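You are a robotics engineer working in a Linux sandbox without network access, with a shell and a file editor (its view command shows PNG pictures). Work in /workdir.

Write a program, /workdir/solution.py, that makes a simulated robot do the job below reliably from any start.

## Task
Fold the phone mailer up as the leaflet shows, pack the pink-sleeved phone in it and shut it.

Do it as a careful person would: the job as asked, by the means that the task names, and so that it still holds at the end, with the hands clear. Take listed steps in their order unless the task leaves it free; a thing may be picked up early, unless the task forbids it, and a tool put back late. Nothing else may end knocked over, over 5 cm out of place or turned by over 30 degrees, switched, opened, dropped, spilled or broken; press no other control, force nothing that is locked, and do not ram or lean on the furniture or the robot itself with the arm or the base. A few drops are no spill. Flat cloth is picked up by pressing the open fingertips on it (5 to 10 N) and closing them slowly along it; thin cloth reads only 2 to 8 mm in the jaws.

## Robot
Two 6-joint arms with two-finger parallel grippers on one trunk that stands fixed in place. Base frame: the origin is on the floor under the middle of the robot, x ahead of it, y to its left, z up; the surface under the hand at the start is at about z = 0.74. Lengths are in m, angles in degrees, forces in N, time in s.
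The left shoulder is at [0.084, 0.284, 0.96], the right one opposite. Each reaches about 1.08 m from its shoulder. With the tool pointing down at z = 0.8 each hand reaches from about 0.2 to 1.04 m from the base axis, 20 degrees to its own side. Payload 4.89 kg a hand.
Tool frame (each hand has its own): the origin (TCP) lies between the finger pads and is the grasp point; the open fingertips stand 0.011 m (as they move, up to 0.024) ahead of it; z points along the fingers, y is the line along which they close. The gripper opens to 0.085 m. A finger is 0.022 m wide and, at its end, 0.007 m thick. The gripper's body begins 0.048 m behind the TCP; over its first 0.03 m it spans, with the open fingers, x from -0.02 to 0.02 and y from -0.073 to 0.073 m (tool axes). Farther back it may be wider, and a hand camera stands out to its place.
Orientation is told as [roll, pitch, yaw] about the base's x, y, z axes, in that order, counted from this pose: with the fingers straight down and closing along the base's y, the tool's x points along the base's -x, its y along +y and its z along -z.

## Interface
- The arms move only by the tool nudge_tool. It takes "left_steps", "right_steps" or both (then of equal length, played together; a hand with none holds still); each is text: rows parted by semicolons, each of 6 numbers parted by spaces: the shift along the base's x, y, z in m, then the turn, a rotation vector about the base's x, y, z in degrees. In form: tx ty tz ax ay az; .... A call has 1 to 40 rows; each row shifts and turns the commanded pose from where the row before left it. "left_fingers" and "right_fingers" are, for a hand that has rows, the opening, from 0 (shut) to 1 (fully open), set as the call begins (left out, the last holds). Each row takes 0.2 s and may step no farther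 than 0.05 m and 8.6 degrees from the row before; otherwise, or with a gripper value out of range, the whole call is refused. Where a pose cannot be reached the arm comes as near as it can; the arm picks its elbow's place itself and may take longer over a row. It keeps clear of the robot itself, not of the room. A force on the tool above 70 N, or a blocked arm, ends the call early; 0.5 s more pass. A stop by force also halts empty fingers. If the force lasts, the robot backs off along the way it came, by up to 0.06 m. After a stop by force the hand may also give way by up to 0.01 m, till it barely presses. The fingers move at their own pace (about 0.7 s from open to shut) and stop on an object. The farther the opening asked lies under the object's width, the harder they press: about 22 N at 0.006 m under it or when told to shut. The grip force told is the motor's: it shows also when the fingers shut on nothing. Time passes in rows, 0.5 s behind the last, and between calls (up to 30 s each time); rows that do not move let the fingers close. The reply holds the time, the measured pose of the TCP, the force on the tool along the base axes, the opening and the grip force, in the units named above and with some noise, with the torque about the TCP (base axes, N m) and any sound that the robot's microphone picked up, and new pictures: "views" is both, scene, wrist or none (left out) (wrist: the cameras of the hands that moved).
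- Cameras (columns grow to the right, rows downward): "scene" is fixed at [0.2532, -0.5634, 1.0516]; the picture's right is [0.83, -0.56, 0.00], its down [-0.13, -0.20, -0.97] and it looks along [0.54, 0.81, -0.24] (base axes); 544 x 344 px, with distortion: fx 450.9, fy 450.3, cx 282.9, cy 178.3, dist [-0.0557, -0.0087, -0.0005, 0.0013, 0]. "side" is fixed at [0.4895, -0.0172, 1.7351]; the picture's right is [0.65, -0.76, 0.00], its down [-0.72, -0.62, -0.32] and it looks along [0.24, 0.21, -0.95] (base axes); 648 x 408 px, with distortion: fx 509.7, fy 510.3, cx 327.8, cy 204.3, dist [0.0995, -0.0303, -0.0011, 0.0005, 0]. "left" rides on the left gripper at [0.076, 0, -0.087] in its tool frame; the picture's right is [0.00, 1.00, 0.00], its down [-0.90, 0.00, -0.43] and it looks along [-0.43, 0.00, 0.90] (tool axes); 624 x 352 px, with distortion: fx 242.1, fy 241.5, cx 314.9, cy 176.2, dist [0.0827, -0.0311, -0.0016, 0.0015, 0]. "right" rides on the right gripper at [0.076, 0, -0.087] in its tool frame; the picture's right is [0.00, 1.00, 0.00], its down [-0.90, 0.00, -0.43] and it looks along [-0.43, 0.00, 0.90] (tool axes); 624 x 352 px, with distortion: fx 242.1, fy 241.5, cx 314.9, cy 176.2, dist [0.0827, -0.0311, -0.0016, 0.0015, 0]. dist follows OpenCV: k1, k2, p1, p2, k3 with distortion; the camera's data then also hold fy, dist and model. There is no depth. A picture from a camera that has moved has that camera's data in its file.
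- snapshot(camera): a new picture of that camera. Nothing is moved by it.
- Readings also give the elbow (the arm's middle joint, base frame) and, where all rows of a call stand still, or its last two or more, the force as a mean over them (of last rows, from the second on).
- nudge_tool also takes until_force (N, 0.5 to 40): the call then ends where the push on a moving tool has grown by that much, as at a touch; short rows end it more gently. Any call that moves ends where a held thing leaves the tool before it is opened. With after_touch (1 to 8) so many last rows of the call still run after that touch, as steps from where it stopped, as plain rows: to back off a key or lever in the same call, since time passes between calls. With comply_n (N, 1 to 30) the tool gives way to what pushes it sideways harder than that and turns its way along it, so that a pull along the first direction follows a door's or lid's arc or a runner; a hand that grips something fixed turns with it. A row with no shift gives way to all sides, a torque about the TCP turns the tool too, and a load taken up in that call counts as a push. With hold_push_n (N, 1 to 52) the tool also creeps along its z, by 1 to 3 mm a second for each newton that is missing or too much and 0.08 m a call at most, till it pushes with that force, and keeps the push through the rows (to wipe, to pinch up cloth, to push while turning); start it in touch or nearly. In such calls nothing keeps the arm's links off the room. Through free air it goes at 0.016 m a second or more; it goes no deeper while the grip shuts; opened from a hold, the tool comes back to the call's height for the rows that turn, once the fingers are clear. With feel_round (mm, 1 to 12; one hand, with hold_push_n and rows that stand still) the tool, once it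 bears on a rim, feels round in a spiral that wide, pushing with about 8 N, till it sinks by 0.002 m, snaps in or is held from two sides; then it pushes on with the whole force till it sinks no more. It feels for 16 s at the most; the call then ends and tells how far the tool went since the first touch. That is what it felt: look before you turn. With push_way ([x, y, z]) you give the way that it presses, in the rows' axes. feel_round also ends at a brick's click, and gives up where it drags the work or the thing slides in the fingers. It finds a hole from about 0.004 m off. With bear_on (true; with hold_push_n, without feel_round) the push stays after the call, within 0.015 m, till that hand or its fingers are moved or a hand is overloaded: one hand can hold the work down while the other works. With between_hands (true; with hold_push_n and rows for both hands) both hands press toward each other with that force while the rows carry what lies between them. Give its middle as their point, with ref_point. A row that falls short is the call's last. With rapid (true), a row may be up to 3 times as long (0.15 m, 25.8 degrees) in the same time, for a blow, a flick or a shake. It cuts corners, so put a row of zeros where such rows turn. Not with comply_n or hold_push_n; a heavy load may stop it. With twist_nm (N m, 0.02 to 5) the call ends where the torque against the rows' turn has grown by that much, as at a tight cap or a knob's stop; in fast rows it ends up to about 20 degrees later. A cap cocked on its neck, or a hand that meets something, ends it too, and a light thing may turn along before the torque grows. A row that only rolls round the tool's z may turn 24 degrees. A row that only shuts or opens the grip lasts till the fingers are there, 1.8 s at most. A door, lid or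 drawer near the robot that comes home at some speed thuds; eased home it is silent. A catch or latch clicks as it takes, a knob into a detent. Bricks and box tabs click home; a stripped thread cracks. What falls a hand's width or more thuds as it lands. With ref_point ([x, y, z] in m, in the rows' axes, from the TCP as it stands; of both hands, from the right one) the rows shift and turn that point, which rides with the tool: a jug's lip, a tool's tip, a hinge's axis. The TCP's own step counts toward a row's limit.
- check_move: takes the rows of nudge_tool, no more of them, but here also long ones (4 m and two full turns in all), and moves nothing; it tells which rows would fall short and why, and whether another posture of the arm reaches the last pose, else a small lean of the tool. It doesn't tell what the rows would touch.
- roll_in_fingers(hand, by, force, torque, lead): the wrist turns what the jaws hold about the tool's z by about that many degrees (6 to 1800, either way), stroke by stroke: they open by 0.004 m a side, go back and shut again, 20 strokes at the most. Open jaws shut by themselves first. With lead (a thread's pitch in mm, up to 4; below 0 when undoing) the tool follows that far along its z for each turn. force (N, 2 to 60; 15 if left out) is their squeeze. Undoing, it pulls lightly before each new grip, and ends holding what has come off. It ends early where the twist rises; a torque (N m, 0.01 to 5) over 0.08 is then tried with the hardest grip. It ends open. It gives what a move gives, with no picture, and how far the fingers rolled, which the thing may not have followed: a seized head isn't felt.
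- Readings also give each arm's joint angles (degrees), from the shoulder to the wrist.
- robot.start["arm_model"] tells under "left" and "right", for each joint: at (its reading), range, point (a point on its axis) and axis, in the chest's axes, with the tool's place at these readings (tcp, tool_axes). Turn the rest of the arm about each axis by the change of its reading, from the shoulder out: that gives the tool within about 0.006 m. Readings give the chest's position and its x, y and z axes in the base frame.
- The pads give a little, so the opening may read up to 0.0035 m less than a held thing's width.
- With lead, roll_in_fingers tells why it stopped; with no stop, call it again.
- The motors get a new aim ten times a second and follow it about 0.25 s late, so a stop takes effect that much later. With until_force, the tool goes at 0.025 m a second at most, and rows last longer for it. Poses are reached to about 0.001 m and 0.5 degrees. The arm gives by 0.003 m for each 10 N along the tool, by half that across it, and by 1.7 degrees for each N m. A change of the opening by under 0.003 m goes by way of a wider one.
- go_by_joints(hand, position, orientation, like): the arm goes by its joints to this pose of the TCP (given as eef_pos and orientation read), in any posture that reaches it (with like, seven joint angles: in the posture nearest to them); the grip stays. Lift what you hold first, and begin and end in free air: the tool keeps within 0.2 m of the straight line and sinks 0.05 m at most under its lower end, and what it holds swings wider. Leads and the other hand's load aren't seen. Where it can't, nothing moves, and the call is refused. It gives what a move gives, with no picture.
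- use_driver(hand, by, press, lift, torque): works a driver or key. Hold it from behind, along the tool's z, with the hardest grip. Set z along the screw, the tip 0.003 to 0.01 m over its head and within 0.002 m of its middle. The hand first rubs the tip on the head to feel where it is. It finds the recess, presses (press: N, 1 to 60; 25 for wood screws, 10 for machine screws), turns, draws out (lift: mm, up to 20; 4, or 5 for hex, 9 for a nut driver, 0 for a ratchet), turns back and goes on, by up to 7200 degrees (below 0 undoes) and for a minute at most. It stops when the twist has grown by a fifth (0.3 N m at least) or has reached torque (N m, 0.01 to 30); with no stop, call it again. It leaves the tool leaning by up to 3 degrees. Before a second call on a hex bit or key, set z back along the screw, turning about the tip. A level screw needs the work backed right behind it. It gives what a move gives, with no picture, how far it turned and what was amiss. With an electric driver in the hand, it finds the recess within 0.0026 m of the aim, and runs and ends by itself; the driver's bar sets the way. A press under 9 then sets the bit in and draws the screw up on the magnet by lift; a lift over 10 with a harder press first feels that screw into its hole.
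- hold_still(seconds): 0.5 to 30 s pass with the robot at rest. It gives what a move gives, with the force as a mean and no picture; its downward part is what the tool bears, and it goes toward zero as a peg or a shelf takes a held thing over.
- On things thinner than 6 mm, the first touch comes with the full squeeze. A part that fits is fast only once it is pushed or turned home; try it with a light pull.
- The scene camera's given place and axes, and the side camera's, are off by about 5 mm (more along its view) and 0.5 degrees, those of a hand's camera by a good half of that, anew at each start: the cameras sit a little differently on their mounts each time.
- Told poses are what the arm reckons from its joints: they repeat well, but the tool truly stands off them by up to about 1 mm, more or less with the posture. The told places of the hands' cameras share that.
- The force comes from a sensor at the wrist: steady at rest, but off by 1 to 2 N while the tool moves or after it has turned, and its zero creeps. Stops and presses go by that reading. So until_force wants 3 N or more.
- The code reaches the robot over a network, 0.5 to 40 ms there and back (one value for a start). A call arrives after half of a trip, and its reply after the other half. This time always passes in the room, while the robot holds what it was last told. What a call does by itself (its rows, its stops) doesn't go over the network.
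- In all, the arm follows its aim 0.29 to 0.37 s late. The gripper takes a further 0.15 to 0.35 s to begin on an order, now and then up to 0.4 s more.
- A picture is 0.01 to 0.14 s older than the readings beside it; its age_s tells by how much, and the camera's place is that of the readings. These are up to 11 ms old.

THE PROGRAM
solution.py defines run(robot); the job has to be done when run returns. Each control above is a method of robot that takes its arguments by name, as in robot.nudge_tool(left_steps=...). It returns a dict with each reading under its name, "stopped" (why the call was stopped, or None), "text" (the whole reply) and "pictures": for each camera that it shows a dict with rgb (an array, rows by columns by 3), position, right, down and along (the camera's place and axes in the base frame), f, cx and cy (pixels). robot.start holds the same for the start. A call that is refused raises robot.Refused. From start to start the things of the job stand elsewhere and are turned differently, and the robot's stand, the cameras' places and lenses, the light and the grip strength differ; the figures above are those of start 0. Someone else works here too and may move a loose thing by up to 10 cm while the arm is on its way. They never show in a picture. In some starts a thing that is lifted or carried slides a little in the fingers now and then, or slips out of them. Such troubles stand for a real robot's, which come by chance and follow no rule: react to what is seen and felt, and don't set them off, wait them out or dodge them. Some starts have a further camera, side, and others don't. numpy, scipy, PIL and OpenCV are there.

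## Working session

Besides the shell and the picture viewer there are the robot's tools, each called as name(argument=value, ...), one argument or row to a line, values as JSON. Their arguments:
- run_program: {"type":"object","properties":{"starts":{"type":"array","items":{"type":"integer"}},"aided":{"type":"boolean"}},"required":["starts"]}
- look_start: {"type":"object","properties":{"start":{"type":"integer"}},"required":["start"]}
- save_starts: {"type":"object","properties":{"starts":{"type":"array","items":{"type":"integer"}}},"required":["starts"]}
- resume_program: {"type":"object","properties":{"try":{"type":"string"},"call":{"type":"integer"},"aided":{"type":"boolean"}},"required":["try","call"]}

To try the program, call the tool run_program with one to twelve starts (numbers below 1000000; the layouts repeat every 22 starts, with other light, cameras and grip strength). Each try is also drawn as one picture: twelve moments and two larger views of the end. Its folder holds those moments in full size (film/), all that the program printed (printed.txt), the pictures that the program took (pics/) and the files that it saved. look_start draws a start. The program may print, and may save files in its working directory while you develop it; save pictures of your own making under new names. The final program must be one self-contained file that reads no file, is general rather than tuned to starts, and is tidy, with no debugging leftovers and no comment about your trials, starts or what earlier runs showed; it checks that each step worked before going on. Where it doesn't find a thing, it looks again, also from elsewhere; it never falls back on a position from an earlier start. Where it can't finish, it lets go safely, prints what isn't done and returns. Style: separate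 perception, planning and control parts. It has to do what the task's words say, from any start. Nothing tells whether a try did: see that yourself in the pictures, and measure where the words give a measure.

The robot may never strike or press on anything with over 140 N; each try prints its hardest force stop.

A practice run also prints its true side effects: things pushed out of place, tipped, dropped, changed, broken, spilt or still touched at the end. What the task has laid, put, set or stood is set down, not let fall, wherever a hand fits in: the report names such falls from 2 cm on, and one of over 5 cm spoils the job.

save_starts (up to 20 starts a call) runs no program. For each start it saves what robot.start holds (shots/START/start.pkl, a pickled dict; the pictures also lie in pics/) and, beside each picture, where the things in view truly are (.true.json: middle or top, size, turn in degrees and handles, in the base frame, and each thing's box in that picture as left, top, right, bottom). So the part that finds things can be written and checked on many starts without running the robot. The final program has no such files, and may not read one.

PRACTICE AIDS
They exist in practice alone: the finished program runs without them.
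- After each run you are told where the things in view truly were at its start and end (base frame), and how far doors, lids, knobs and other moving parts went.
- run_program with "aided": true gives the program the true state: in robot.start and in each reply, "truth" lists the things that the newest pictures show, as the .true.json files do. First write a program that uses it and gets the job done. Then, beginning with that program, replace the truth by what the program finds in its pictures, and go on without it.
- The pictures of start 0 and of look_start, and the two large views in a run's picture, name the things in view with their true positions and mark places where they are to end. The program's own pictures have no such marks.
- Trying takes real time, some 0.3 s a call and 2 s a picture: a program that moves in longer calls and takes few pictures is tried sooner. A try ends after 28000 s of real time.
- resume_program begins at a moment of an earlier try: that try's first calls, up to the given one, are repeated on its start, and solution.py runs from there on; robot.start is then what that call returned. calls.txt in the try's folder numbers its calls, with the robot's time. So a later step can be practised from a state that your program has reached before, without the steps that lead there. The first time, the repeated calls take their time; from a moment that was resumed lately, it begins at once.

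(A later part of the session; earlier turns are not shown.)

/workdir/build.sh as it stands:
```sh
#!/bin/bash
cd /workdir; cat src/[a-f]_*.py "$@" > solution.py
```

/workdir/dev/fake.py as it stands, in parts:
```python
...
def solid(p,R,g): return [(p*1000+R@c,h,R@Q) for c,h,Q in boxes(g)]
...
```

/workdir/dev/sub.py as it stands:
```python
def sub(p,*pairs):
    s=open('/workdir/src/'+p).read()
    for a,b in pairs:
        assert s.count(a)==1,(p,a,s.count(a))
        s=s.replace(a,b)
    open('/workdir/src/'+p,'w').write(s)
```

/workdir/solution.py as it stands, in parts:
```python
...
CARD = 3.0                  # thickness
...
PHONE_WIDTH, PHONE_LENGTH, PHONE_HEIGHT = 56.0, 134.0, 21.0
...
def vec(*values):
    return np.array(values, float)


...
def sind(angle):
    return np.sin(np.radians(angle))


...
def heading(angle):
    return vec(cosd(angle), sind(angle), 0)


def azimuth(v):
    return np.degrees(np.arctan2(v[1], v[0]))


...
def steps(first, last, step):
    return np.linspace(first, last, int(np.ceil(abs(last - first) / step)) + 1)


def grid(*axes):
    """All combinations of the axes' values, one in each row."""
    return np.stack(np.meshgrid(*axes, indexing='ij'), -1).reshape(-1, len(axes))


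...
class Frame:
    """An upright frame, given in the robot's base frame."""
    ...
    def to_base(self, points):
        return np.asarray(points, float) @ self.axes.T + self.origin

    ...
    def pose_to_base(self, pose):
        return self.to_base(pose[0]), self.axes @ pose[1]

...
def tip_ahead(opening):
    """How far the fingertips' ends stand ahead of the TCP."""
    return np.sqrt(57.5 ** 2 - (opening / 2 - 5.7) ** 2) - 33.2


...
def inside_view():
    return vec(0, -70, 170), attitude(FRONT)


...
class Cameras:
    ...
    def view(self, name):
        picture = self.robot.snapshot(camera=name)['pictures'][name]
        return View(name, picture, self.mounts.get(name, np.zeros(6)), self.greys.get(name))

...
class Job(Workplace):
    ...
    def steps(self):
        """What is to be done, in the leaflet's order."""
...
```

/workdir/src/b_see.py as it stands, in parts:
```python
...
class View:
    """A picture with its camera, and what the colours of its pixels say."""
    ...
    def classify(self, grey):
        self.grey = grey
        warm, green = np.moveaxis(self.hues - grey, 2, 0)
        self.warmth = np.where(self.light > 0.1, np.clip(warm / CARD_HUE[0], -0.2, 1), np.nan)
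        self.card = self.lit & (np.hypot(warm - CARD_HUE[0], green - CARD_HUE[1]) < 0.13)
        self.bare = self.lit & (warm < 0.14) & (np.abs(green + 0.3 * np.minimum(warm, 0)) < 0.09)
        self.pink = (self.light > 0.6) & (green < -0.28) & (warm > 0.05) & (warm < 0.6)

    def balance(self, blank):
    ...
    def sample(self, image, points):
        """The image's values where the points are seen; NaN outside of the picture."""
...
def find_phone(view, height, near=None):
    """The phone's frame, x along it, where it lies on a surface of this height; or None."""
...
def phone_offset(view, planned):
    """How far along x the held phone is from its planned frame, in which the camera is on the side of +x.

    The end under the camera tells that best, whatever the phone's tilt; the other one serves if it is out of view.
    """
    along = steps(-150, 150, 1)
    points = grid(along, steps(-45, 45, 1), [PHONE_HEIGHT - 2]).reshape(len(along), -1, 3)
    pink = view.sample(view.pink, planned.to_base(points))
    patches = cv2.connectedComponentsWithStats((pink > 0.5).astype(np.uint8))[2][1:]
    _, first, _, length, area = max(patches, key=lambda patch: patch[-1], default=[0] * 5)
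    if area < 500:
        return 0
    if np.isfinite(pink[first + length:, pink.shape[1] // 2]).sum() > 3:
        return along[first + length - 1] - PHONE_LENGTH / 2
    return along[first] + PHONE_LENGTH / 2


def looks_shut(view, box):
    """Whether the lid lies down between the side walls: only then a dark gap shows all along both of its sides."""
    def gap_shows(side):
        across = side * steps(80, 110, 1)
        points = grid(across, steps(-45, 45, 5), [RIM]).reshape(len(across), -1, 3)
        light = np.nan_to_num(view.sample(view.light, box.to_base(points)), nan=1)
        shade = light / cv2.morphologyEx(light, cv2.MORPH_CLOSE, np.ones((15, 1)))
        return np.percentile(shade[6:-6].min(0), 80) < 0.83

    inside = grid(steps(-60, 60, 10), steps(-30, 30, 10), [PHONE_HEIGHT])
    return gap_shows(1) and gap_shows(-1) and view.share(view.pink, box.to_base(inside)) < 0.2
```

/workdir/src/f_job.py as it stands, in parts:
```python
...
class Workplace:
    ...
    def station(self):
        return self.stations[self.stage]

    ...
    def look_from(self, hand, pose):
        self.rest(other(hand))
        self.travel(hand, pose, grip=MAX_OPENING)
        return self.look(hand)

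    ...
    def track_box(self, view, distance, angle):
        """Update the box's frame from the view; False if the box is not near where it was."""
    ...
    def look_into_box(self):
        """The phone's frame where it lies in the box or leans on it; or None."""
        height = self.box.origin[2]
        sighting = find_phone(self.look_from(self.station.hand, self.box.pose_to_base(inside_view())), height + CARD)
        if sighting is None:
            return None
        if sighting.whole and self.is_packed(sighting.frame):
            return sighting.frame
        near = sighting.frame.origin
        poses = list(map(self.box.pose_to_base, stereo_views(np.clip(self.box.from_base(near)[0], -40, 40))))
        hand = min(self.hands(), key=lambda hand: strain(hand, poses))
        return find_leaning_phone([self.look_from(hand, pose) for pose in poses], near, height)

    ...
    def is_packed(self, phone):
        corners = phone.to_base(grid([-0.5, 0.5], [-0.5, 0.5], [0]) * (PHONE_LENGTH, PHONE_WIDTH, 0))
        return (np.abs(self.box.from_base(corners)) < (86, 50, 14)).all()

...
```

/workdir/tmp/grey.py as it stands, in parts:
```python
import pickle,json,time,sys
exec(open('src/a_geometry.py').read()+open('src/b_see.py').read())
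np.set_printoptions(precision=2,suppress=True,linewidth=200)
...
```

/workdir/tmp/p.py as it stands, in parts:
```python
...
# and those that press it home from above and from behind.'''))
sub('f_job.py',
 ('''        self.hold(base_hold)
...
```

resume_program(
  try="058_start230",
  call=368,
  aided=true,
)

```text
start 230: the program ran to its end; ended at 1121 s after 221 calls; force stops 0; side effects: none; picture: runs/064_start230/film.png
truly, at the start (base frame, m): phone mailer middle [0.745, 0.048, 0.741], turned -83.0 degrees; pink-sleeved phone middle [0.76, 0.317, 0.75], turned -111.0 degrees; phone mailer inside top [0.749, 0.048, 0.743], turned -83.0 degrees; phone mailer right front ear middle [0.678, -0.088, 0.741], turned to -0.0 degrees (shut 90.0, open 0.0); phone mailer right inner wall middle [0.769, -0.14, 0.741], turned to 0.0 degrees (shut 90.0, open 0.0); phone mailer right wall top middle [0.765, -0.111, 0.741], turned to 0.0 degrees (shut 90.0, open 0.0); phone mailer right outer wall middle [0.762, -0.081, 0.741], turned to -0.0 degrees (shut 90.0, open 0.0); phone mailer front wall middle [0.661, 0.037, 0.741], turned to 0.0 degrees (shut 90.0, open 0.0); phone mailer right back ear middle [0.845, -0.067, 0.741], turned to 0.0 degrees (shut 90.0, open 0.0); phone mailer left inner wall middle [0.722, 0.235, 0.741], turned to 0.0 degrees (shut 90.0, open 0.0); phone mailer left wall top middle [0.725, 0.206, 0.741], turned to 0.0 degrees (shut 90.0, open 0.0); phone mailer back wall middle [0.83, 0.059, 0.741], turned to -0.0 degrees (shut 90.0, open 0.0); phone mailer left front ear middle [0.646, 0.162, 0.741], turned to -0.0 degrees (shut 90.0, open 0.0); phone mailer left outer wall middle [0.729, 0.177, 0.741], turned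 to -0.0 degrees (shut 90.0, open 0.0); phone mailer right lid wing middle [0.929, -0.041, 0.741], turned to 0.0 degrees (shut 90.0, open 0.0); phone mailer left back ear middle [0.813, 0.183, 0.741], turned to 0.0 degrees (shut 90.0, open 0.0)
truly, at the end (base frame, m): phone mailer middle [0.665, -0.001, 0.741], turned -96.0 degrees; pink-sleeved phone middle [0.654, -0.011, 0.753], turned -180.0 degrees; phone mailer inside top [0.669, -0.002, 0.743], turned -96.0 degrees; phone mailer right wall top middle [0.653, -0.101, 0.794], turned to 91.7 degrees (shut 90.0, open 0.0); phone mailer right lid wing middle [0.653, -0.089, 0.776], turned to 100.7 degrees (shut 90.0, open 0.0); phone mailer right outer wall middle [0.653, -0.104, 0.768], turned to 89.5 degrees (shut 90.0, open 0.0); phone mailer right inner wall middle [0.654, -0.097, 0.768], turned to 87.5 degrees (shut 90.0, open 0.0); phone mailer left wall top middle [0.676, 0.098, 0.794], turned to 90.6 degrees (shut 90.0, open 0.0); phone mailer tuck flap middle [0.608, 0.005, 0.772], turned to 91.2 degrees (shut 90.0, open 0.0); phone mailer front wall middle [0.606, 0.005, 0.768], turned to 88.9 degrees (shut 90.0, open 0.0); phone mailer left lid wing middle [0.673, 0.09, 0.775], turned to 90.4 degrees (shut 90.0, open 0.0); phone mailer left outer wall middle [0.676, 0.102, 0.768], turned to 89.5 degrees (shut 90.0, open 0.0); phone mailer left inner wall middle [0.675, 0.094, 0.768], turned to 88.7 degrees (shut 90.0, open 0.0); phone mailer lid middle [0.665, -0.001, 0.795], turned to 88.3 degrees (shut 90.0, open 0.0); phone mailer back wall middle [0.723, -0.008, 0.768], turned to 91.4 degrees (shut 90.0, open 0.0)
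truly, parts that move: phone mailer right front ear turns from 90 (shut) to 0 (open) degrees: -0 at the start, -0 to 89.5 on the way, 89.5 at the end; phone mailer right inner wall turns from 90 (shut) to 0 (open) degrees: 0 at the start, 0 to 92.1 on the way, 87.5 at the end; phone mailer right wall top turns from 90 (shut) to 0 (open) degrees: 0 at the start, 0 to 91.8 on the way, 91.7 at the end; phone mailer right outer wall turns from 90 (shut) to 0 (open) degrees: -0 at the start, -0 to 90.5 on the way, 89.5 at the end; phone mailer front wall turns from 90 (shut) to 0 (open) degrees: 0 at the start, 0 to 91.5 on the way, 88.9 at the end; phone mailer right back ear turns from 90 (shut) to 0 (open) degrees: 0 at the start, 0 to 90.9 on the way, 89.5 at the end; phone mailer left inner wall turns from 90 (shut) to 0 (open) degrees: 0 at the start, 0 to 90.6 on the way, 88.7 at the end; phone mailer left wall top turns from 90 (shut) to 0 (open) degrees: 0 at the start, 0 to 90.6 on the way, 90.6 at the end
   slip (-63.0 -0.1 0.0)
True
S1 t=782 box (664.0 -13.0 -94.0) phone ('(9.4 -5.4 13.0)', 'yaw 4', 'tilt', 0)
   into box ('(5.4 -7.7 3.0)', '3')
   transfer left True t=807 box (667.0 -7.0 -94.0) phone ('(-43.8 -5.1 40.0)', 'yaw 1', 'tilt', 27)
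propped (-52, -3, 0) t=807 box (667.0 -7.0 -94.0) phone ('(-43.8 -5.1 40.0)', 'yaw 1', 'tilt', 27)
   into box ('(-56.6 1.3 26.0)', '-5')
   slip (13.0 -1.0 0.0)
   slip (13.0 0.0 0.0)
   transfer left True t=840 box (667.0 -7.0 -94.0) phone ('(0.3 -5.0 13.0)', 'yaw 3', 'tilt', 0)
   into box ('(-8.7 -5.8 3.0)', '2')
packed t=844 box (667.0 -7.0 -94.0) phone ('(0.3 -5.0 13.0)', 'yaw 3', 'tilt', 0)
   into box ('(-9.7 -5.5 3.0)', '3')
   transfer left True t=867 box (668.0 -22.0 -92.0) phone ('(54.2 -5.1 45.0)', 'yaw 9', 'tilt', 28)
propped (58, -3, 12) t=867 box (668.0 -22.0 -92.0) phone ('(54.2 -5.1 45.0)', 'yaw 9', 'tilt', 28)
   into box ('(62.6 0.0 34.0)', '16')
   slip (-8.6 -2.5 0.0)
   slip (-9.0 -0.0 0.0)
   transfer left True t=900 box (668.0 -22.0 -92.0) phone ('(0.2 -6.0 13.0)', 'yaw 1', 'tilt', 0)
   into box ('(6.8 -3.9 3.0)', '2')
packed t=904 box (668.0 -22.0 -92.0) phone ('(0.2 -6.0 13.0)', 'yaw 1', 'tilt', 0)
   into box ('(7.3 -4.6 3.0)', '3')
   transfer left True t=927 box (665.0 -24.0 -91.0) phone ('(-7.0 -2.1 13.0)', 'yaw 17', 'tilt', 0)
propped (10, -45, 50) t=927 box (665.0 -24.0 -91.0) phone ('(-7.0 -2.1 13.0)', 'yaw 17', 'tilt', 0)
   into box ('(1.7 -4.4 2.0)', '18')
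   slip (1.0 0.3 0.0)
   slip (1.0 0.0 0.0)
   transfer left True t=960 box (664.0 -24.0 -91.0) phone ('(-9.0 -2.2 13.0)', 'yaw -1', 'tilt', 0)
   into box ('(-0.6 -4.7 3.0)', '0')
packed t=964 box (664.0 -24.0 -91.0) phone ('(-9.0 -2.2 13.0)', 'yaw -1', 'tilt', 0)
   into box ('(-0.0 -4.5 3.0)', '1')
   transfer left True t=989 box (681.0 -5.0 -99.0) phone ('(-329.9 11.5 10.0)', 'yaw 79', 'tilt', 0)
   slip (12.1 39.2 0.0)
   transfer left False t=1013 box (681.0 -5.0 -99.0) phone ('(-329.9 11.5 10.0)', 'yaw 79', 'tilt', 0)
   slip (-4.3 -14.4 0.0)
   slip (-15.0 -0.1 0.0)
   transfer left True t=1041 box (671.0 -4.0 -99.0) phone ('(10.8 -10.4 13.0)', 'yaw 6', 'tilt', 0)
   into box ('(-2.8 -7.4 3.0)', '-0')
packed after bias t=1045 box (671.0 -4.0 -99.0) phone ('(10.8 -10.4 13.0)', 'yaw 6', 'tilt', 0)
shut t=1117 box (665.0 -1.0 -96.0) phone ('(11.1 -9.9 13.0)', 'yaw 6', 'tilt', 0)
```

```bash
cd /workdir && python3 - <<'E'
import sys; sys.path.insert(0,'dev')
from sub import sub
s=open('src/b_see.py').read()
a=s.index("    pink = view.sample(view.pink, planned.to_base(points))"); b=s.index("def looks_shut")
s=s[:a]+'''    pink = view.sample(view.shaded_pink, planned.to_base(points))
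    rows = np.flatnonzero(cv2.erode((pink > 0.5).astype(np.uint8), np.ones((3, 3))).sum(1) > 12)
    if len(rows) < 20:
        return 0
    if np.isfinite(pink[rows[-1]:, pink.shape[1] // 2]).sum() > 55:
        return along[rows[-1]] - PHONE_LENGTH / 2
    return along[rows[0]] + PHONE_LENGTH / 2


'''+s[b:]
s=s.replace('''    rows = np.flatnonzero(cv2.erode((pink > 0.5).astype(np.uint8), np.ones((3, 3))).sum(1) > 12)
    if len(rows) < 20:
        return 0
    if np.isfinite(pink[rows[-1]:, pink.shape[1] // 2]).sum() > 55:''','''    solid = cv2.morphologyEx((pink > 0.5).astype(np.uint8), cv2.MORPH_OPEN, np.ones((3, 3), np.uint8))
    rows = np.flatnonzero(solid.sum(1) > 4)
    if len(rows) < 20:
        return 0
    if np.isfinite(pink[rows[-1]:, pink.shape[1] // 2]).sum() > 4:''')
open('src/b_see.py','w').write(s)
sub('b_see.py', ('''        self.pink = (self.light > 0.6) & (green < -0.28) & (warm > 0.05) & (warm < 0.6)
''','''        self.shaded_pink = self.lit & (green < -0.28) & (warm > 0.05) & (warm < 0.6)
        self.pink = self.shaded_pink & (self.light > 0.6)
'''))
sub('f_job.py', ('''        sighting = find_phone(self.look_from(self.station.hand, self.box.pose_to_base(inside_view())), height + CARD)
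        if sighting is None:
            return None
        if sighting.whole and self.is_packed(sighting.frame):
            return sighting.frame
''','''        view = self.look_from(self.station.hand, self.box.pose_to_base(inside_view()))
        sighting = find_phone(view, height + CARD)
        if sighting is None:
            return None
        if sighting.whole and self.is_packed(sighting.frame):
            return sighting.frame
        self.track_box(view, 24, 8)
'''))
E
./build.sh && cat > dev/inhand.py <<'E'
import json, glob, sys, numpy as np
sys.path.insert(0,'/workdir')
from PIL import Image, ImageDraw
from solution import *
def load(p):
    j=json.load(open(p[:-4]+'.json')); j['rgb']=np.array(Image.open(p).convert('RGB')); return j
tiles=[]
for d in sorted(glob.glob(sys.argv[1])):
    ps=sorted(glob.glob(d+'/pics/*_left.png')+glob.glob(d+'/pics/*_right.png'))
    greys={}
    for p in ps:
        n=p[:-4].split('_')[-1]; j=load(p); v=View(n,j,np.zeros(6),greys.get(n))
        if v.shaded_pink.mean()<0.04:
            greys.setdefault(n,v.grey); continue
        R=np.array([j['right'],j['down'],j['along']]); T=np.array([[0,1,0],[-0.903,0,-0.43],[-0.43,0,0.903]])
        ax=R.T@T; tip=1000*np.array(j['position'])-ax@vec(76,0,-87)+ax[:,2]*tip_ahead(56)
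        lean=-np.degrees(np.arcsin(ax[2,0])); x=heading(azimuth(ax[:,0]))
        f=Frame(tip-(8+11*abs(sind(lean)))*Z-x*lean*2/3,azimuth(x))
        l=v.light[v.shaded_pink]
        t='%s %s lean %.0f off %.0f light %.2f..%.2f'%(d[-8:],p.split('/')[-1][:5],lean,phone_offset(v,f),*np.percentile(l,[2,98])); print(t)
        im=j['rgb'].copy(); e=v.shaded_pink^cv2.erode(v.shaded_pink.astype(np.uint8),np.ones((5,5))).astype(bool); im[e]=(0,255,0)
        im=Image.fromarray(im).crop((162,0,462,352)).resize((225,264)); ImageDraw.Draw(im).text((2,2),t[:32],fill=(255,255,0)); tiles.append(im)
tiles=tiles[:24]
out=Image.new('RGB',(225*6,264*((len(tiles)+5)//6)))
for i,t in enumerate(tiles): out.paste(t,(i%6*225,i//6*264))
out.save('/workdir/tmp/inhand.png')
E
python3 dev/inhand.py 'runs/064_*'
```

```text
start230 416_l lean -0 off 61 light 0.63..1.12
start230 453_l lean -0 off -14 light 0.44..1.46
start230 455_l lean -0 off -14 light 0.51..1.47
start230 496_l lean 0 off -17 light 0.40..1.36
start230 498_l lean 0 off -18 light 0.54..1.56
start230 539_l lean 0 off 0 light 0.47..1.52
start230 541_l lean 0 off 1 light 0.65..1.54
start230 575_l lean -0 off -41 light 0.38..1.19
start230 588_l lean 0 off 15 light 0.52..1.17
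start230 590_l lean 0 off 15 light 0.39..1.29
```

View /workdir/tmp/inhand.png

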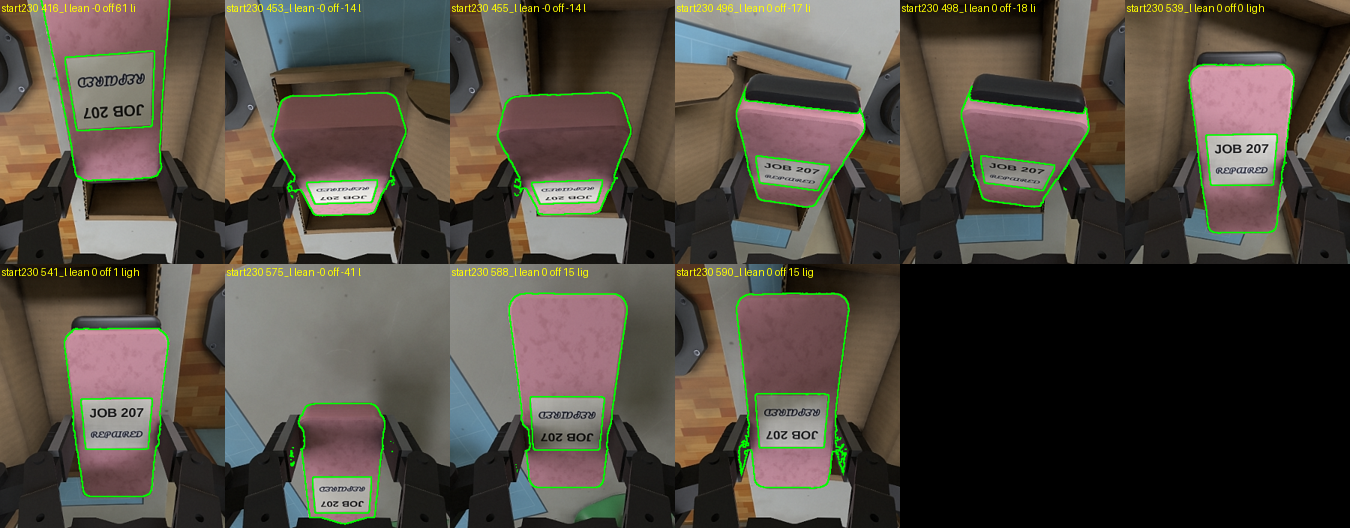

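```bash
cd /workdir && python3 - <<'E'
import json, numpy as np
from PIL import Image
from solution import *
p='runs/064_start230/pics/496_left.png'
j=json.load(open(p[:-4]+'.json')); j['rgb']=np.array(Image.open(p).convert('RGB'))
R=np.array([j['right'],j['down'],j['along']]); T=np.array([[0,1,0],[-0.903,0,-0.43],[-0.43,0,0.903]])
ax=R.T@T; tip=1000*np.array(j['position'])-ax@vec(76,0,-87)+ax[:,2]*tip_ahead(56)
f=Frame(tip-8*Z,azimuth(ax[:,0]))
along=steps(-150,150,1); pts=f.to_base(grid(along,steps(-45,45,1),[19]).reshape(len(along),-1,3))
for g in (vec(0.075,0.07),None):
    v=View('left',j,np.zeros(6),g); print(v.grey, phone_offset(v,f))
    for m in (v.pink,v.shaded_pink):
        print((v.sample(m,pts)>0.5).sum(1)[193:215])
E
```

```text
[0.075 0.07 ] -18.0
[62 53 43 34 27 17 10  3  2  2  2  1  1  1  1  0  0  0  0  0  0  0]
[65 57 47 37 31 20 13  3  3  2  2  1  2  1  2  0  0  0  0  0  0  0]
[-0.065 -0.005] -18.0
[62 53 41 34 27 17 10  3  2  2  1  1  0  0  0  0  0  0  0  0  0  0]
[66 57 45 37 31 20 13  3  3  2  1  1  0  0  0  0  0  0  0  0  0  0]
```

```bash
cd /workdir && python3 - <<'E'
import sys; sys.path.insert(0,'dev')
from sub import sub
sub('b_see.py', ('''self.shaded_pink = self.lit & (green''','''self.shaded_pink = (self.light > 0.2) & (green'''))
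E
./build.sh && python3 dev/inhand.py 'runs/064_*' | cut -c10-32 | tr '\n' '|'; grep -c "practice only" solution.py; awk 'length>120' solution.py | wc -l; python3 -m py_compile solution.py; python3 -m pyflakes solution.py 2>&1 | head -5; md5sum solution.py; cp solution.py tmp/cand_065.py
```

```text
416_l lean -0 off 61 li|453_l lean -0 off -14 l|455_l lean -0 off -14 l|496_l lean 0 off -17 li|498_l lean 0 off -17 li|539_l lean 0 off 0 ligh|541_l lean 0 off 1 ligh|575_l lean -0 off -41 l|588_l lean 0 off 15 lig|590_l lean 0 off 15 lig|0
0
python3.13: No module named pyflakes
8b1210411dbcf56b3e55963ed138831b  solution.py
```

run_program(
  starts=[230,444,446,448,451,461,450,447,443,449,454,458],
)

```text
start 230: the program ran to its end; ended at 825 s after 397 calls; force stops 0; side effects: none; picture: runs/065_start230/film.png
truly, at the start (base frame, m): phone mailer middle [0.745, 0.048, 0.741], turned -83.0 degrees; pink-sleeved phone middle [0.76, 0.317, 0.75], turned -111.0 degrees; phone mailer inside top [0.749, 0.048, 0.743], turned -83.0 degrees; phone mailer right front ear middle [0.678, -0.088, 0.741], turned to -0.0 degrees (shut 90.0, open 0.0); phone mailer right inner wall middle [0.769, -0.14, 0.741], turned to 0.0 degrees (shut 90.0, open 0.0); phone mailer right wall top middle [0.765, -0.111, 0.741], turned to 0.0 degrees (shut 90.0, open 0.0); phone mailer right outer wall middle [0.762, -0.081, 0.741], turned to -0.0 degrees (shut 90.0, open 0.0); phone mailer front wall middle [0.661, 0.037, 0.741], turned to 0.0 degrees (shut 90.0, open 0.0); phone mailer right back ear middle [0.845, -0.067, 0.741], turned to 0.0 degrees (shut 90.0, open 0.0); phone mailer left inner wall middle [0.722, 0.235, 0.741], turned to 0.0 degrees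 (shut 90.0, open 0.0); phone mailer left wall top middle [0.725, 0.206, 0.741], turned to 0.0 degrees (shut 90.0, open 0.0); phone mailer back wall middle [0.83, 0.059, 0.741], turned to -0.0 degrees (shut 90.0, open 0.0); phone mailer left front ear middle [0.646, 0.162, 0.741], turned to -0.0 degrees (shut 90.0, open 0.0); phone mailer left outer wall middle [0.729, 0.177, 0.741], turned to -0.0 degrees (shut 90.0, open 0.0); phone mailer right lid wing middle [0.929, -0.041, 0.741], turned to 0.0 degrees (shut 90.0, open 0.0); phone mailer left back ear middle [0.813, 0.183, 0.741], turned to 0.0 degrees (shut 90.0, open 0.0)
truly, at the end (base frame, m): phone mailer middle [0.663, -0.015, 0.741], turned -91.0 degrees; pink-sleeved phone middle [0.661, -0.018, 0.753], turned 178.0 degrees; phone mailer inside top [0.667, -0.015, 0.743], turned -91.0 degrees; phone mailer right front ear middle [0.627, -0.114, 0.767], turned to 90.0 degrees (shut 90.0, open 0.0); phone mailer right wall top middle [0.661, -0.115, 0.795], turned to 88.5 degrees (shut 90.0, open 0.0); phone mailer left front ear middle [0.631, 0.086, 0.767], turned to 89.5 degrees (shut 90.0, open 0.0); phone mailer right lid wing middle [0.66, -0.103, 0.775], turned to 100.2 degrees (shut 90.0, open 0.0); phone mailer left wall top middle [0.665, 0.086, 0.795], turned to 87.3 degrees (shut 90.0, open 0.0); phone mailer right outer wall middle [0.661, -0.118, 0.768], turned to 89.5 degrees (shut 90.0, open 0.0); phone mailer tuck flap middle [0.606, -0.014, 0.771], turned to 90.9 degrees (shut 90.0, open 0.0); phone mailer front wall middle [0.603, -0.014, 0.768], turned to 88.4 degrees (shut 90.0, open 0.0); phone mailer right inner wall middle [0.661, -0.111, 0.769], turned to 90.7 degrees (shut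 90.0, open 0.0); phone mailer left lid wing middle [0.663, 0.074, 0.776], turned to 100.4 degrees (shut 90.0, open 0.0); phone mailer left outer wall middle [0.665, 0.089, 0.768], turned to 89.5 degrees (shut 90.0, open 0.0); phone mailer left inner wall middle [0.664, 0.082, 0.769], turned to 91.9 degrees (shut 90.0, open 0.0); phone mailer lid middle [0.663, -0.015, 0.794], turned to 88.6 degrees (shut 90.0, open 0.0)
truly, parts that move: phone mailer right front ear turns from 90 (shut) to 0 (open) degrees: -0 at the start, -46.2 to 159.8 on the way, 90 at the end; phone mailer right inner wall turns from 90 (shut) to 0 (open) degrees: 0 at the start, 0 to 106.9 on the way, 90.7 at the end; phone mailer right wall top turns from 90 (shut) to 0 (open) degrees: 0 at the start, -0.1 to 98.3 on the way, 88.5 at the end; phone mailer right outer wall turns from 90 (shut) to 0 (open) degrees: -0 at the start, -0 to 90.9 on the way, 89.5 at the end; phone mailer front wall turns from 90 (shut) to 0 (open) degrees: 0 at the start, 0 to 151.1 on the way, 88.4 at the end; phone mailer right back ear turns from 90 (shut) to 0 (open) degrees: 0 at the start, -49.3 to 164 on the way, 90.1 at the end; phone mailer left inner wall turns from 90 (shut) to 0 (open) degrees: 0 at the start, 0 to 109.4 on the way, 91.9 at the end; phone mailer left wall top turns from 90 (shut) to 0 (open) degrees: 0 at the start, -0.4 to 98.8 on the way, 87.3 at the end
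The phone is packed and the mailer is shut.

start 444: the program ran to its end; ended at 955 s after 426 calls; force stops 0; side effects: none; picture: runs/065_start444/film.png
truly, at the start (base frame, m): phone mailer middle [0.607, 0.386, 0.741], turned -50.0 degrees; pink-sleeved phone middle [0.325, 0.658, 0.75], turned -106.0 degrees; phone mailer inside top [0.61, 0.388, 0.743], turned -50.0 degrees; phone mailer right front ear middle [0.625, 0.235, 0.741], turned to -0.0 degrees (shut 90.0, open 0.0); phone mailer right inner wall middle [0.73, 0.242, 0.741], turned to 0.0 degrees (shut 90.0, open 0.0); phone mailer right wall top middle [0.711, 0.264, 0.741], turned to 0.0 degrees (shut 90.0, open 0.0); phone mailer right outer wall middle [0.692, 0.287, 0.741], turned to -0.0 degrees (shut 90.0, open 0.0); phone mailer front wall middle [0.542, 0.33, 0.741], turned to 0.0 degrees (shut 90.0, open 0.0); phone mailer right back ear middle [0.753, 0.345, 0.741], turned to 0.0 degrees (shut 90.0, open 0.0)
truly, at the end (base frame, m): phone mailer middle [0.629, 0.359, 0.741], turned 65.0 degrees; pink-sleeved phone middle [0.63, 0.362, 0.753], turned -24.0 degrees; phone mailer inside top [0.625, 0.361, 0.743], turned 65.0 degrees; phone mailer back wall middle [0.576, 0.384, 0.768], turned to 91.4 degrees (shut 90.0, open 0.0); phone mailer left wall top middle [0.586, 0.269, 0.795], turned to 90.2 degrees (shut 90.0, open 0.0); phone mailer lid middle [0.628, 0.36, 0.794], turned to 88.6 degrees (shut 90.0, open 0.0); phone mailer left back ear middle [0.556, 0.283, 0.766], turned to 89.5 degrees (shut 90.0, open 0.0); phone mailer left lid wing middle [0.592, 0.279, 0.775], turned to 100.3 degrees (shut 90.0, open 0.0); phone mailer left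 inner wall middle [0.587, 0.272, 0.768], turned to 89.0 degrees (shut 90.0, open 0.0); phone mailer left outer wall middle [0.584, 0.266, 0.768], turned to 89.5 degrees (shut 90.0, open 0.0); phone mailer right wall top middle [0.672, 0.45, 0.795], turned to 88.8 degrees (shut 90.0, open 0.0); phone mailer left front ear middle [0.616, 0.255, 0.767], turned to 89.5 degrees (shut 90.0, open 0.0); phone mailer right back ear middle [0.642, 0.464, 0.766], turned to 89.5 degrees (shut 90.0, open 0.0); phone mailer right lid wing middle [0.668, 0.439, 0.775], turned to 100.6 degrees (shut 90.0, open 0.0); phone mailer tuck flap middle [0.68, 0.335, 0.771], turned to 90.9 degrees (shut 90.0, open 0.0); phone mailer right inner wall middle [0.67, 0.447, 0.769], turned to 90.4 degrees (shut 90.0, open 0.0)
truly, parts that move: phone mailer right front ear turns from 90 (shut) to 0 (open) degrees: -0 at the start, -36.9 to 159.9 on the way, 89.5 at the end; phone mailer right inner wall turns from 90 (shut) to 0 (open) degrees: 0 at the start, 0 to 105.4 on the way, 90.4 at the end; phone mailer right wall top turns from 90 (shut) to 0 (open) degrees: 0 at the start, 0 to 98.8 on the way, 88.8 at the end; phone mailer right outer wall turns from 90 (shut) to 0 (open) degrees: -0 at the start, -0.1 to 90.8 on the way, 89.5 at the end; phone mailer front wall turns from 90 (shut) to 0 (open) degrees: 0 at the start, 0 to 148.7 on the way, 88.9 at the end; phone mailer right back ear turns from 90 (shut) to 0 (open) degrees: 0 at the start, -54.8 to 165.9 on the way, 89.5 at the end; phone mailer left outer wall turns from 90 (shut) to 0 (open) degrees: -0 at the start, -0.1 to 90.8 on the way, 89.5 at the end; phone mailer left wall top turns from 90 (shut) to 0 (open) degrees: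 0 at the start, 0 to 98.6 on the way, 90.2 at the end
The phone is packed and the mailer is shut.

start 446: the program ran to its end; ended at 1080 s after 519 calls; force stops 0; side effects: none; picture: runs/065_start446/film.png
truly, at the start (base frame, m): phone mailer middle [0.436, -0.632, 0.741], turned -109.0 degrees; pink-sleeved phone middle [0.694, -0.31, 0.75], turned -59.0 degrees; phone mailer inside top [0.439, -0.633, 0.743], turned -109.0 degrees; phone mailer left front ear middle [0.397, -0.485, 0.741], turned to -0.0 degrees (shut 90.0, open 0.0); phone mailer front wall middle [0.355, -0.604, 0.741], turned to 0.0 degrees (shut 90.0, open 0.0); phone mailer left outer wall middle [0.478, -0.509, 0.741], turned to -0.0 degrees (shut 90.0, open 0.0); phone mailer left wall top middle [0.488, -0.481, 0.741], turned to 0.0 degrees (shut 90.0, open 0.0); phone mailer left inner wall middle [0.497, -0.453, 0.741], turned to 0.0 degrees (shut 90.0, open 0.0); phone mailer left back ear middle [0.556, -0.54, 0.741], turned to 0.0 degrees (shut 90.0, open 0.0); phone mailer back wall middle [0.517, -0.66, 0.741], turned to -0.0 degrees (shut 90.0, open 0.0); phone mailer right front ear middle [0.315, -0.723, 0.741], turned to -0.0 degrees (shut 90.0, open 0.0); phone mailer right outer wall middle [0.393, -0.755, 0.741], turned to -0.0 degrees (shut 90.0, open 0.0); phone mailer left lid wing middle [0.634, -0.582, 0.741], turned to 0.0 degrees (shut 90.0, open 0.0); phone mailer right wall top middle [0.383, -0.783, 0.741], turned to 0.0 degrees (shut 90.0, open 0.0); phone mailer lid middle [0.596, -0.687, 0.741], turned to -0.0 degrees (shut 90.0, open 0.0); phone mailer right back ear middle [0.474, -0.778, 0.741], turned to 0.0 degrees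 (shut 90.0, open 0.0)
truly, at the end (base frame, m): phone mailer middle [0.648, -0.416, 0.741], turned -87.0 degrees; pink-sleeved phone middle [0.648, -0.417, 0.753], turned -176.0 degrees; phone mailer inside top [0.652, -0.416, 0.743], turned -87.0 degrees; phone mailer front wall middle [0.589, -0.42, 0.768], turned to 88.9 degrees (shut 90.0, open 0.0); phone mailer tuck flap middle [0.592, -0.42, 0.769], turned to 89.9 degrees (shut 90.0, open 0.0); phone mailer lid middle [0.649, -0.416, 0.793], turned to 89.7 degrees (shut 90.0, open 0.0); phone mailer left wall top middle [0.643, -0.316, 0.795], turned to 90.0 degrees (shut 90.0, open 0.0); phone mailer left front ear middle [0.609, -0.319, 0.767], turned to 89.7 degrees (shut 90.0, open 0.0); phone mailer right wall top middle [0.654, -0.516, 0.795], turned to 89.8 degrees (shut 90.0, open 0.0); phone mailer left lid wing middle [0.642, -0.328, 0.774], turned to 100.0 degrees (shut 90.0, open 0.0); phone mailer right lid wing middle [0.653, -0.505, 0.774], turned to 100.5 degrees (shut 90.0, open 0.0); phone mailer left inner wall middle [0.643, -0.32, 0.768], turned to 89.3 degrees (shut 90.0, open 0.0); phone mailer left outer wall middle [0.642, -0.313, 0.768], turned to 89.5 degrees (shut 90.0, open 0.0); phone mailer right inner wall middle [0.654, -0.513, 0.769], turned to 89.5 degrees (shut 90.0, open 0.0); phone mailer right outer wall middle [0.655, -0.52, 0.768], turned to 89.5 degrees (shut 90.0, open 0.0); phone mailer left back ear middle [0.675, -0.315, 0.766], turned to 89.9 degrees (shut 90.0, open 0.0)
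truly, parts that move: phone mailer left front ear turns from 90 (shut) to 0 (open) degrees: -0 at the start, -38.3 to 159.9 on the way, 89.7 at the end; phone mailer front wall turns from 90 (shut) to 0 (open) degrees: 0 at the start, 0 to 149.1 on the way, 88.9 at the end; phone mailer left outer wall turns from 90 (shut) to 0 (open) degrees: -0 at the start, -0 to 90.8 on the way, 89.5 at the end; phone mailer left wall top turns from 90 (shut) to 0 (open) degrees: 0 at the start, -0.1 to 99.5 on the way, 90 at the end; phone mailer left inner wall turns from 90 (shut) to 0 (open) degrees: 0 at the start, 0 to 107.4 on the way, 89.3 at the end; phone mailer left back ear turns from 90 (shut) to 0 (open) degrees: 0 at the start, -50.4 to 164.1 on the way, 89.9 at the end; phone mailer back wall turns from 90 (shut) to 0 (open) degrees: -0 at the start, -0 to 153.6 on the way, 91.4 at the end; phone mailer right front ear turns from 90 (shut) to 0 (open) degrees: -0 at the start, -38.3 to 159.8 on the way, 89.5 at the end
The phone is packed and the mailer is shut.

start 448: the program ran to its end; ended at 1078 s after 502 calls; force stops 0; side effects: none; picture: runs/065_start448/film.png
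truly, at the start (base frame, m): phone mailer middle [0.479, -0.571, 0.741], turned -108.0 degrees; pink-sleeved phone middle [0.674, -0.317, 0.75], turned -116.0 degrees; phone mailer inside top [0.482, -0.572, 0.743], turned -108.0 degrees; phone mailer front wall middle [0.397, -0.545, 0.741], turned to 0.0 degrees (shut 90.0, open 0.0); phone mailer left front ear middle [0.436, -0.426, 0.741], turned to -0.0 degrees (shut 90.0, open 0.0); phone mailer left outer wall middle [0.518, -0.447, 0.741], turned to -0.0 degrees (shut 90.0, open 0.0); phone mailer left wall top middle [0.527, -0.419, 0.741], turned to 0.0 degrees (shut 90.0, open 0.0); phone mailer right front ear middle [0.36, -0.666, 0.741], turned to -0.0 degrees (shut 90.0, open 0.0); phone mailer back wall middle [0.56, -0.597, 0.741], turned to -0.0 degrees (shut 90.0, open 0.0); phone mailer left inner wall middle [0.536, -0.391, 0.741], turned to 0.0 degrees (shut 90.0, open 0.0); phone mailer right outer wall middle [0.439, -0.695, 0.741], turned to -0.0 degrees (shut 90.0, open 0.0); phone mailer left back ear middle [0.597, -0.477, 0.741], turned to 0.0 degrees (shut 90.0, open 0.0); phone mailer right wall top middle [0.43, -0.724, 0.741], turned to 0.0 degrees (shut 90.0, open 0.0); phone mailer right back ear middle [0.521, -0.717, 0.741], turned to 0.0 degrees (shut 90.0, open 0.0); phone mailer right inner wall middle [0.421, -0.752, 0.741], turned to 0.0 degrees (shut 90.0, open 0.0); phone mailer lid middle [0.64, -0.622, 0.741], turned to -0.0 degrees (shut 90.0, open 0.0)
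truly, at the end (base frame, m): phone mailer middle [0.649, -0.415, 0.741], turned -87.0 degrees; pink-sleeved phone middle [0.648, -0.415, 0.753], turned -176.0 degrees; phone mailer inside top [0.653, -0.415, 0.743], turned -87.0 degrees; phone mailer tuck flap middle [0.592, -0.418, 0.77], turned to 90.5 degrees (shut 90.0, open 0.0); phone mailer front wall middle [0.589, -0.418, 0.768], turned to 88.9 degrees (shut 90.0, open 0.0); phone mailer lid middle [0.649, -0.415, 0.794], turned to 89.1 degrees (shut 90.0, open 0.0); phone mailer left wall top middle [0.644, -0.315, 0.795], turned to 89.7 degrees (shut 90.0, open 0.0); phone mailer left front ear middle [0.61, -0.317, 0.767], turned to 89.5 degrees (shut 90.0, open 0.0); phone mailer right wall top middle [0.654, -0.515, 0.795], turned to 89.7 degrees (shut 90.0, open 0.0); phone mailer left lid wing middle [0.643, -0.327, 0.775], turned to 100.6 degrees (shut 90.0, open 0.0); phone mailer right lid wing middle [0.652, -0.504, 0.775], turned to 100.7 degrees (shut 90.0, open 0.0); phone mailer left inner wall middle [0.644, -0.319, 0.769], turned to 89.5 degrees (shut 90.0, open 0.0); phone mailer left outer wall middle [0.644, -0.312, 0.768], turned to 89.5 degrees (shut 90.0, open 0.0); phone mailer right inner wall middle [0.653, -0.512, 0.769], turned to 89.5 degrees (shut 90.0, open 0.0); phone mailer right outer wall middle [0.654, -0.519, 0.768], turned to 89.5 degrees (shut 90.0, open 0.0); phone mailer left back ear middle [0.676, -0.314, 0.766], turned to 89.5 degrees (shut 90.0, open 0.0)
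truly, parts that move: phone mailer front wall turns from 90 (shut) to 0 (open) degrees: 0 at the start, 0 to 152.3 on the way, 88.9 at the end; phone mailer left front ear turns from 90 (shut) to 0 (open) degrees: -0 at the start, -50.5 to 160.6 on the way, 89.5 at the end; phone mailer left outer wall turns from 90 (shut) to 0 (open) degrees: -0 at the start, -0 to 90.8 on the way, 89.5 at the end; phone mailer left wall top turns from 90 (shut) to 0 (open) degrees: 0 at the start, 0 to 98.9 on the way, 89.7 at the end; phone mailer right front ear turns from 90 (shut) to 0 (open) degrees: -0 at the start, -50.5 to 159.9 on the way, 89.5 at the end; phone mailer back wall turns from 90 (shut) to 0 (open) degrees: -0 at the start, -0 to 153.4 on the way, 91.4 at the end; phone mailer left inner wall turns from 90 (shut) to 0 (open) degrees: 0 at the start, 0 to 109.9 on the way, 89.5 at the end; phone mailer right outer wall turns from 90 (shut) to 0 (open) degrees: -0 at the start, -0.1 to 90.9 on the way, 89.5 at the end
The phone is packed and the mailer is shut.

start 451: the program ran to its end; ended at 1021 s after 477 calls; force stops 0; side effects: none; picture: runs/065_start451/film.png
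truly, at the start (base frame, m): phone mailer middle [0.566, -0.563, 0.741], turned -151.0 degrees; pink-sleeved phone middle [0.682, -0.351, 0.75], turned 13.0 degrees; phone mailer inside top [0.568, -0.566, 0.743], turned -151.0 degrees; phone mailer right outer wall middle [0.452, -0.625, 0.741], turned to -0.0 degrees (shut 90.0, open 0.0); phone mailer right wall top middle [0.426, -0.639, 0.741], turned to 0.0 degrees (shut 90.0, open 0.0); phone mailer right front ear middle [0.416, -0.549, 0.741], turned to -0.0 degrees (shut 90.0, open 0.0); phone mailer right inner wall middle [0.4, -0.654, 0.741], turned to 0.0 degrees (shut 90.0, open 0.0); phone mailer right back ear middle [0.496, -0.697, 0.741], turned to 0.0 degrees (shut 90.0, open 0.0); phone mailer front wall middle [0.526, -0.488, 0.741], turned to 0.0 degrees (shut 90.0, open 0.0); phone mailer back wall middle [0.607, -0.638, 0.741], turned to -0.0 degrees (shut 90.0, open 0.0); phone mailer right lid wing middle [0.551, -0.766, 0.741], turned to 0.0 degrees (shut 90.0, open 0.0); phone mailer lid middle [0.648, -0.712, 0.741], turned to -0.0 degrees (shut 90.0, open 0.0); phone mailer left outer wall middle [0.681, -0.501, 0.741], turned to -0.0 degrees (shut 90.0, open 0.0); phone mailer left front ear middle [0.637, -0.429, 0.741], turned to -0.0 degrees (shut 90.0, open 0.0); phone mailer left back ear middle [0.717, -0.577, 0.741], turned to 0.0 degrees (shut 90.0, open 0.0); phone mailer left wall top middle [0.707, -0.486, 0.741], turned to 0.0 degrees (shut 90.0, open 0.0)
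truly, at the end (base frame, m): phone mailer middle [0.677, -0.374, 0.741], turned -88.0 degrees; pink-sleeved phone middle [0.675, -0.366, 0.753], turned 2.0 degrees; phone mailer inside top [0.681, -0.373, 0.743], turned -88.0 degrees; phone mailer tuck flap middle [0.62, -0.376, 0.771], turned to 91.0 degrees (shut 90.0, open 0.0); phone mailer front wall middle [0.617, -0.376, 0.768], turned to 88.9 degrees (shut 90.0, open 0.0); phone mailer lid middle [0.677, -0.374, 0.794], turned to 88.6 degrees (shut 90.0, open 0.0); phone mailer right front ear middle [0.647, -0.475, 0.767], turned to 89.5 degrees (shut 90.0, open 0.0); phone mailer right wall top middle [0.681, -0.474, 0.795], turned to 88.5 degrees (shut 90.0, open 0.0); phone mailer left front ear middle [0.64, -0.275, 0.767], turned to 89.6 degrees (shut 90.0, open 0.0); phone mailer left wall top middle [0.673, -0.273, 0.794], turned to 91.5 degrees (shut 90.0, open 0.0); phone mailer right lid wing middle [0.679, -0.462, 0.776], turned to 100.5 degrees (shut 90.0, open 0.0); phone mailer left lid wing middle [0.672, -0.285, 0.776], turned to 100.3 degrees (shut 90.0, open 0.0); phone mailer right inner wall middle [0.68, -0.47, 0.769], turned to 90.7 degrees (shut 90.0, open 0.0); phone mailer right outer wall middle [0.681, -0.477, 0.768], turned to 89.5 degrees (shut 90.0, open 0.0); phone mailer left inner wall middle [0.673, -0.277, 0.768], turned to 87.8 degrees (shut 90.0, open 0.0); phone mailer left outer wall middle [0.673, -0.27, 0.768], turned to 89.5 degrees (shut 90.0, open 0.0)
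truly, parts that move: phone mailer right outer wall turns from 90 (shut) to 0 (open) degrees: -0 at the start, -0.1 to 90.9 on the way, 89.5 at the end; phone mailer right wall top turns from 90 (shut) to 0 (open) degrees: 0 at the start, -0.2 to 98.5 on the way, 88.5 at the end; phone mailer right front ear turns from 90 (shut) to 0 (open) degrees: -0 at the start, -47.5 to 160.5 on the way, 89.5 at the end; phone mailer right inner wall turns from 90 (shut) to 0 (open) degrees: 0 at the start, 0 to 107.4 on the way, 90.7 at the end; phone mailer right back ear turns from 90 (shut) to 0 (open) degrees: 0 at the start, -55.5 to 163.3 on the way, 89.5 at the end; phone mailer front wall turns from 90 (shut) to 0 (open) degrees: 0 at the start, 0 to 151.4 on the way, 88.9 at the end; phone mailer back wall turns from 90 (shut) to 0 (open) degrees: -0 at the start, -0 to 153.7 on the way, 91.4 at the end; phone mailer right lid wing turns from 90 (shut) to 0 (open) degrees: 0 at the start, -0.4 to 172 on the way, 100.5 at the end
The phone is packed and the mailer is shut.

start 461: the program ran to its end; ended at 914 s after 413 calls; force stops 0; side effects: none; picture: runs/065_start461/film.png
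truly, at the start (base frame, m): phone mailer middle [0.767, -0.242, 0.741], turned -170.0 degrees; pink-sleeved phone middle [0.956, -0.02, 0.75], turned 170.0 degrees; phone mailer inside top [0.768, -0.246, 0.743], turned -170.0 degrees; phone mailer right lid wing middle [0.686, -0.43, 0.741], turned to 0.0 degrees (shut 90.0, open 0.0); phone mailer right back ear middle [0.657, -0.346, 0.741], turned to 0.0 degrees (shut 90.0, open 0.0); phone mailer right inner wall middle [0.581, -0.274, 0.741], turned to 0.0 degrees (shut 90.0, open 0.0); phone mailer right wall top middle [0.61, -0.269, 0.741], turned to 0.0 degrees (shut 90.0, open 0.0); phone mailer right outer wall middle [0.639, -0.264, 0.741], turned to -0.0 degrees (shut 90.0, open 0.0); phone mailer lid middle [0.796, -0.409, 0.741], turned to -0.0 degrees (shut 90.0, open 0.0); phone mailer tuck flap middle [0.809, -0.488, 0.741], turned to -0.0 degrees (shut 90.0, open 0.0); phone mailer back wall middle [0.782, -0.327, 0.741], turned to -0.0 degrees (shut 90.0, open 0.0); phone mailer right front ear middle [0.629, -0.18, 0.741], turned to -0.0 degrees (shut 90.0, open 0.0); phone mailer front wall middle [0.753, -0.158, 0.741], turned to 0.0 degrees (shut 90.0, open 0.0)
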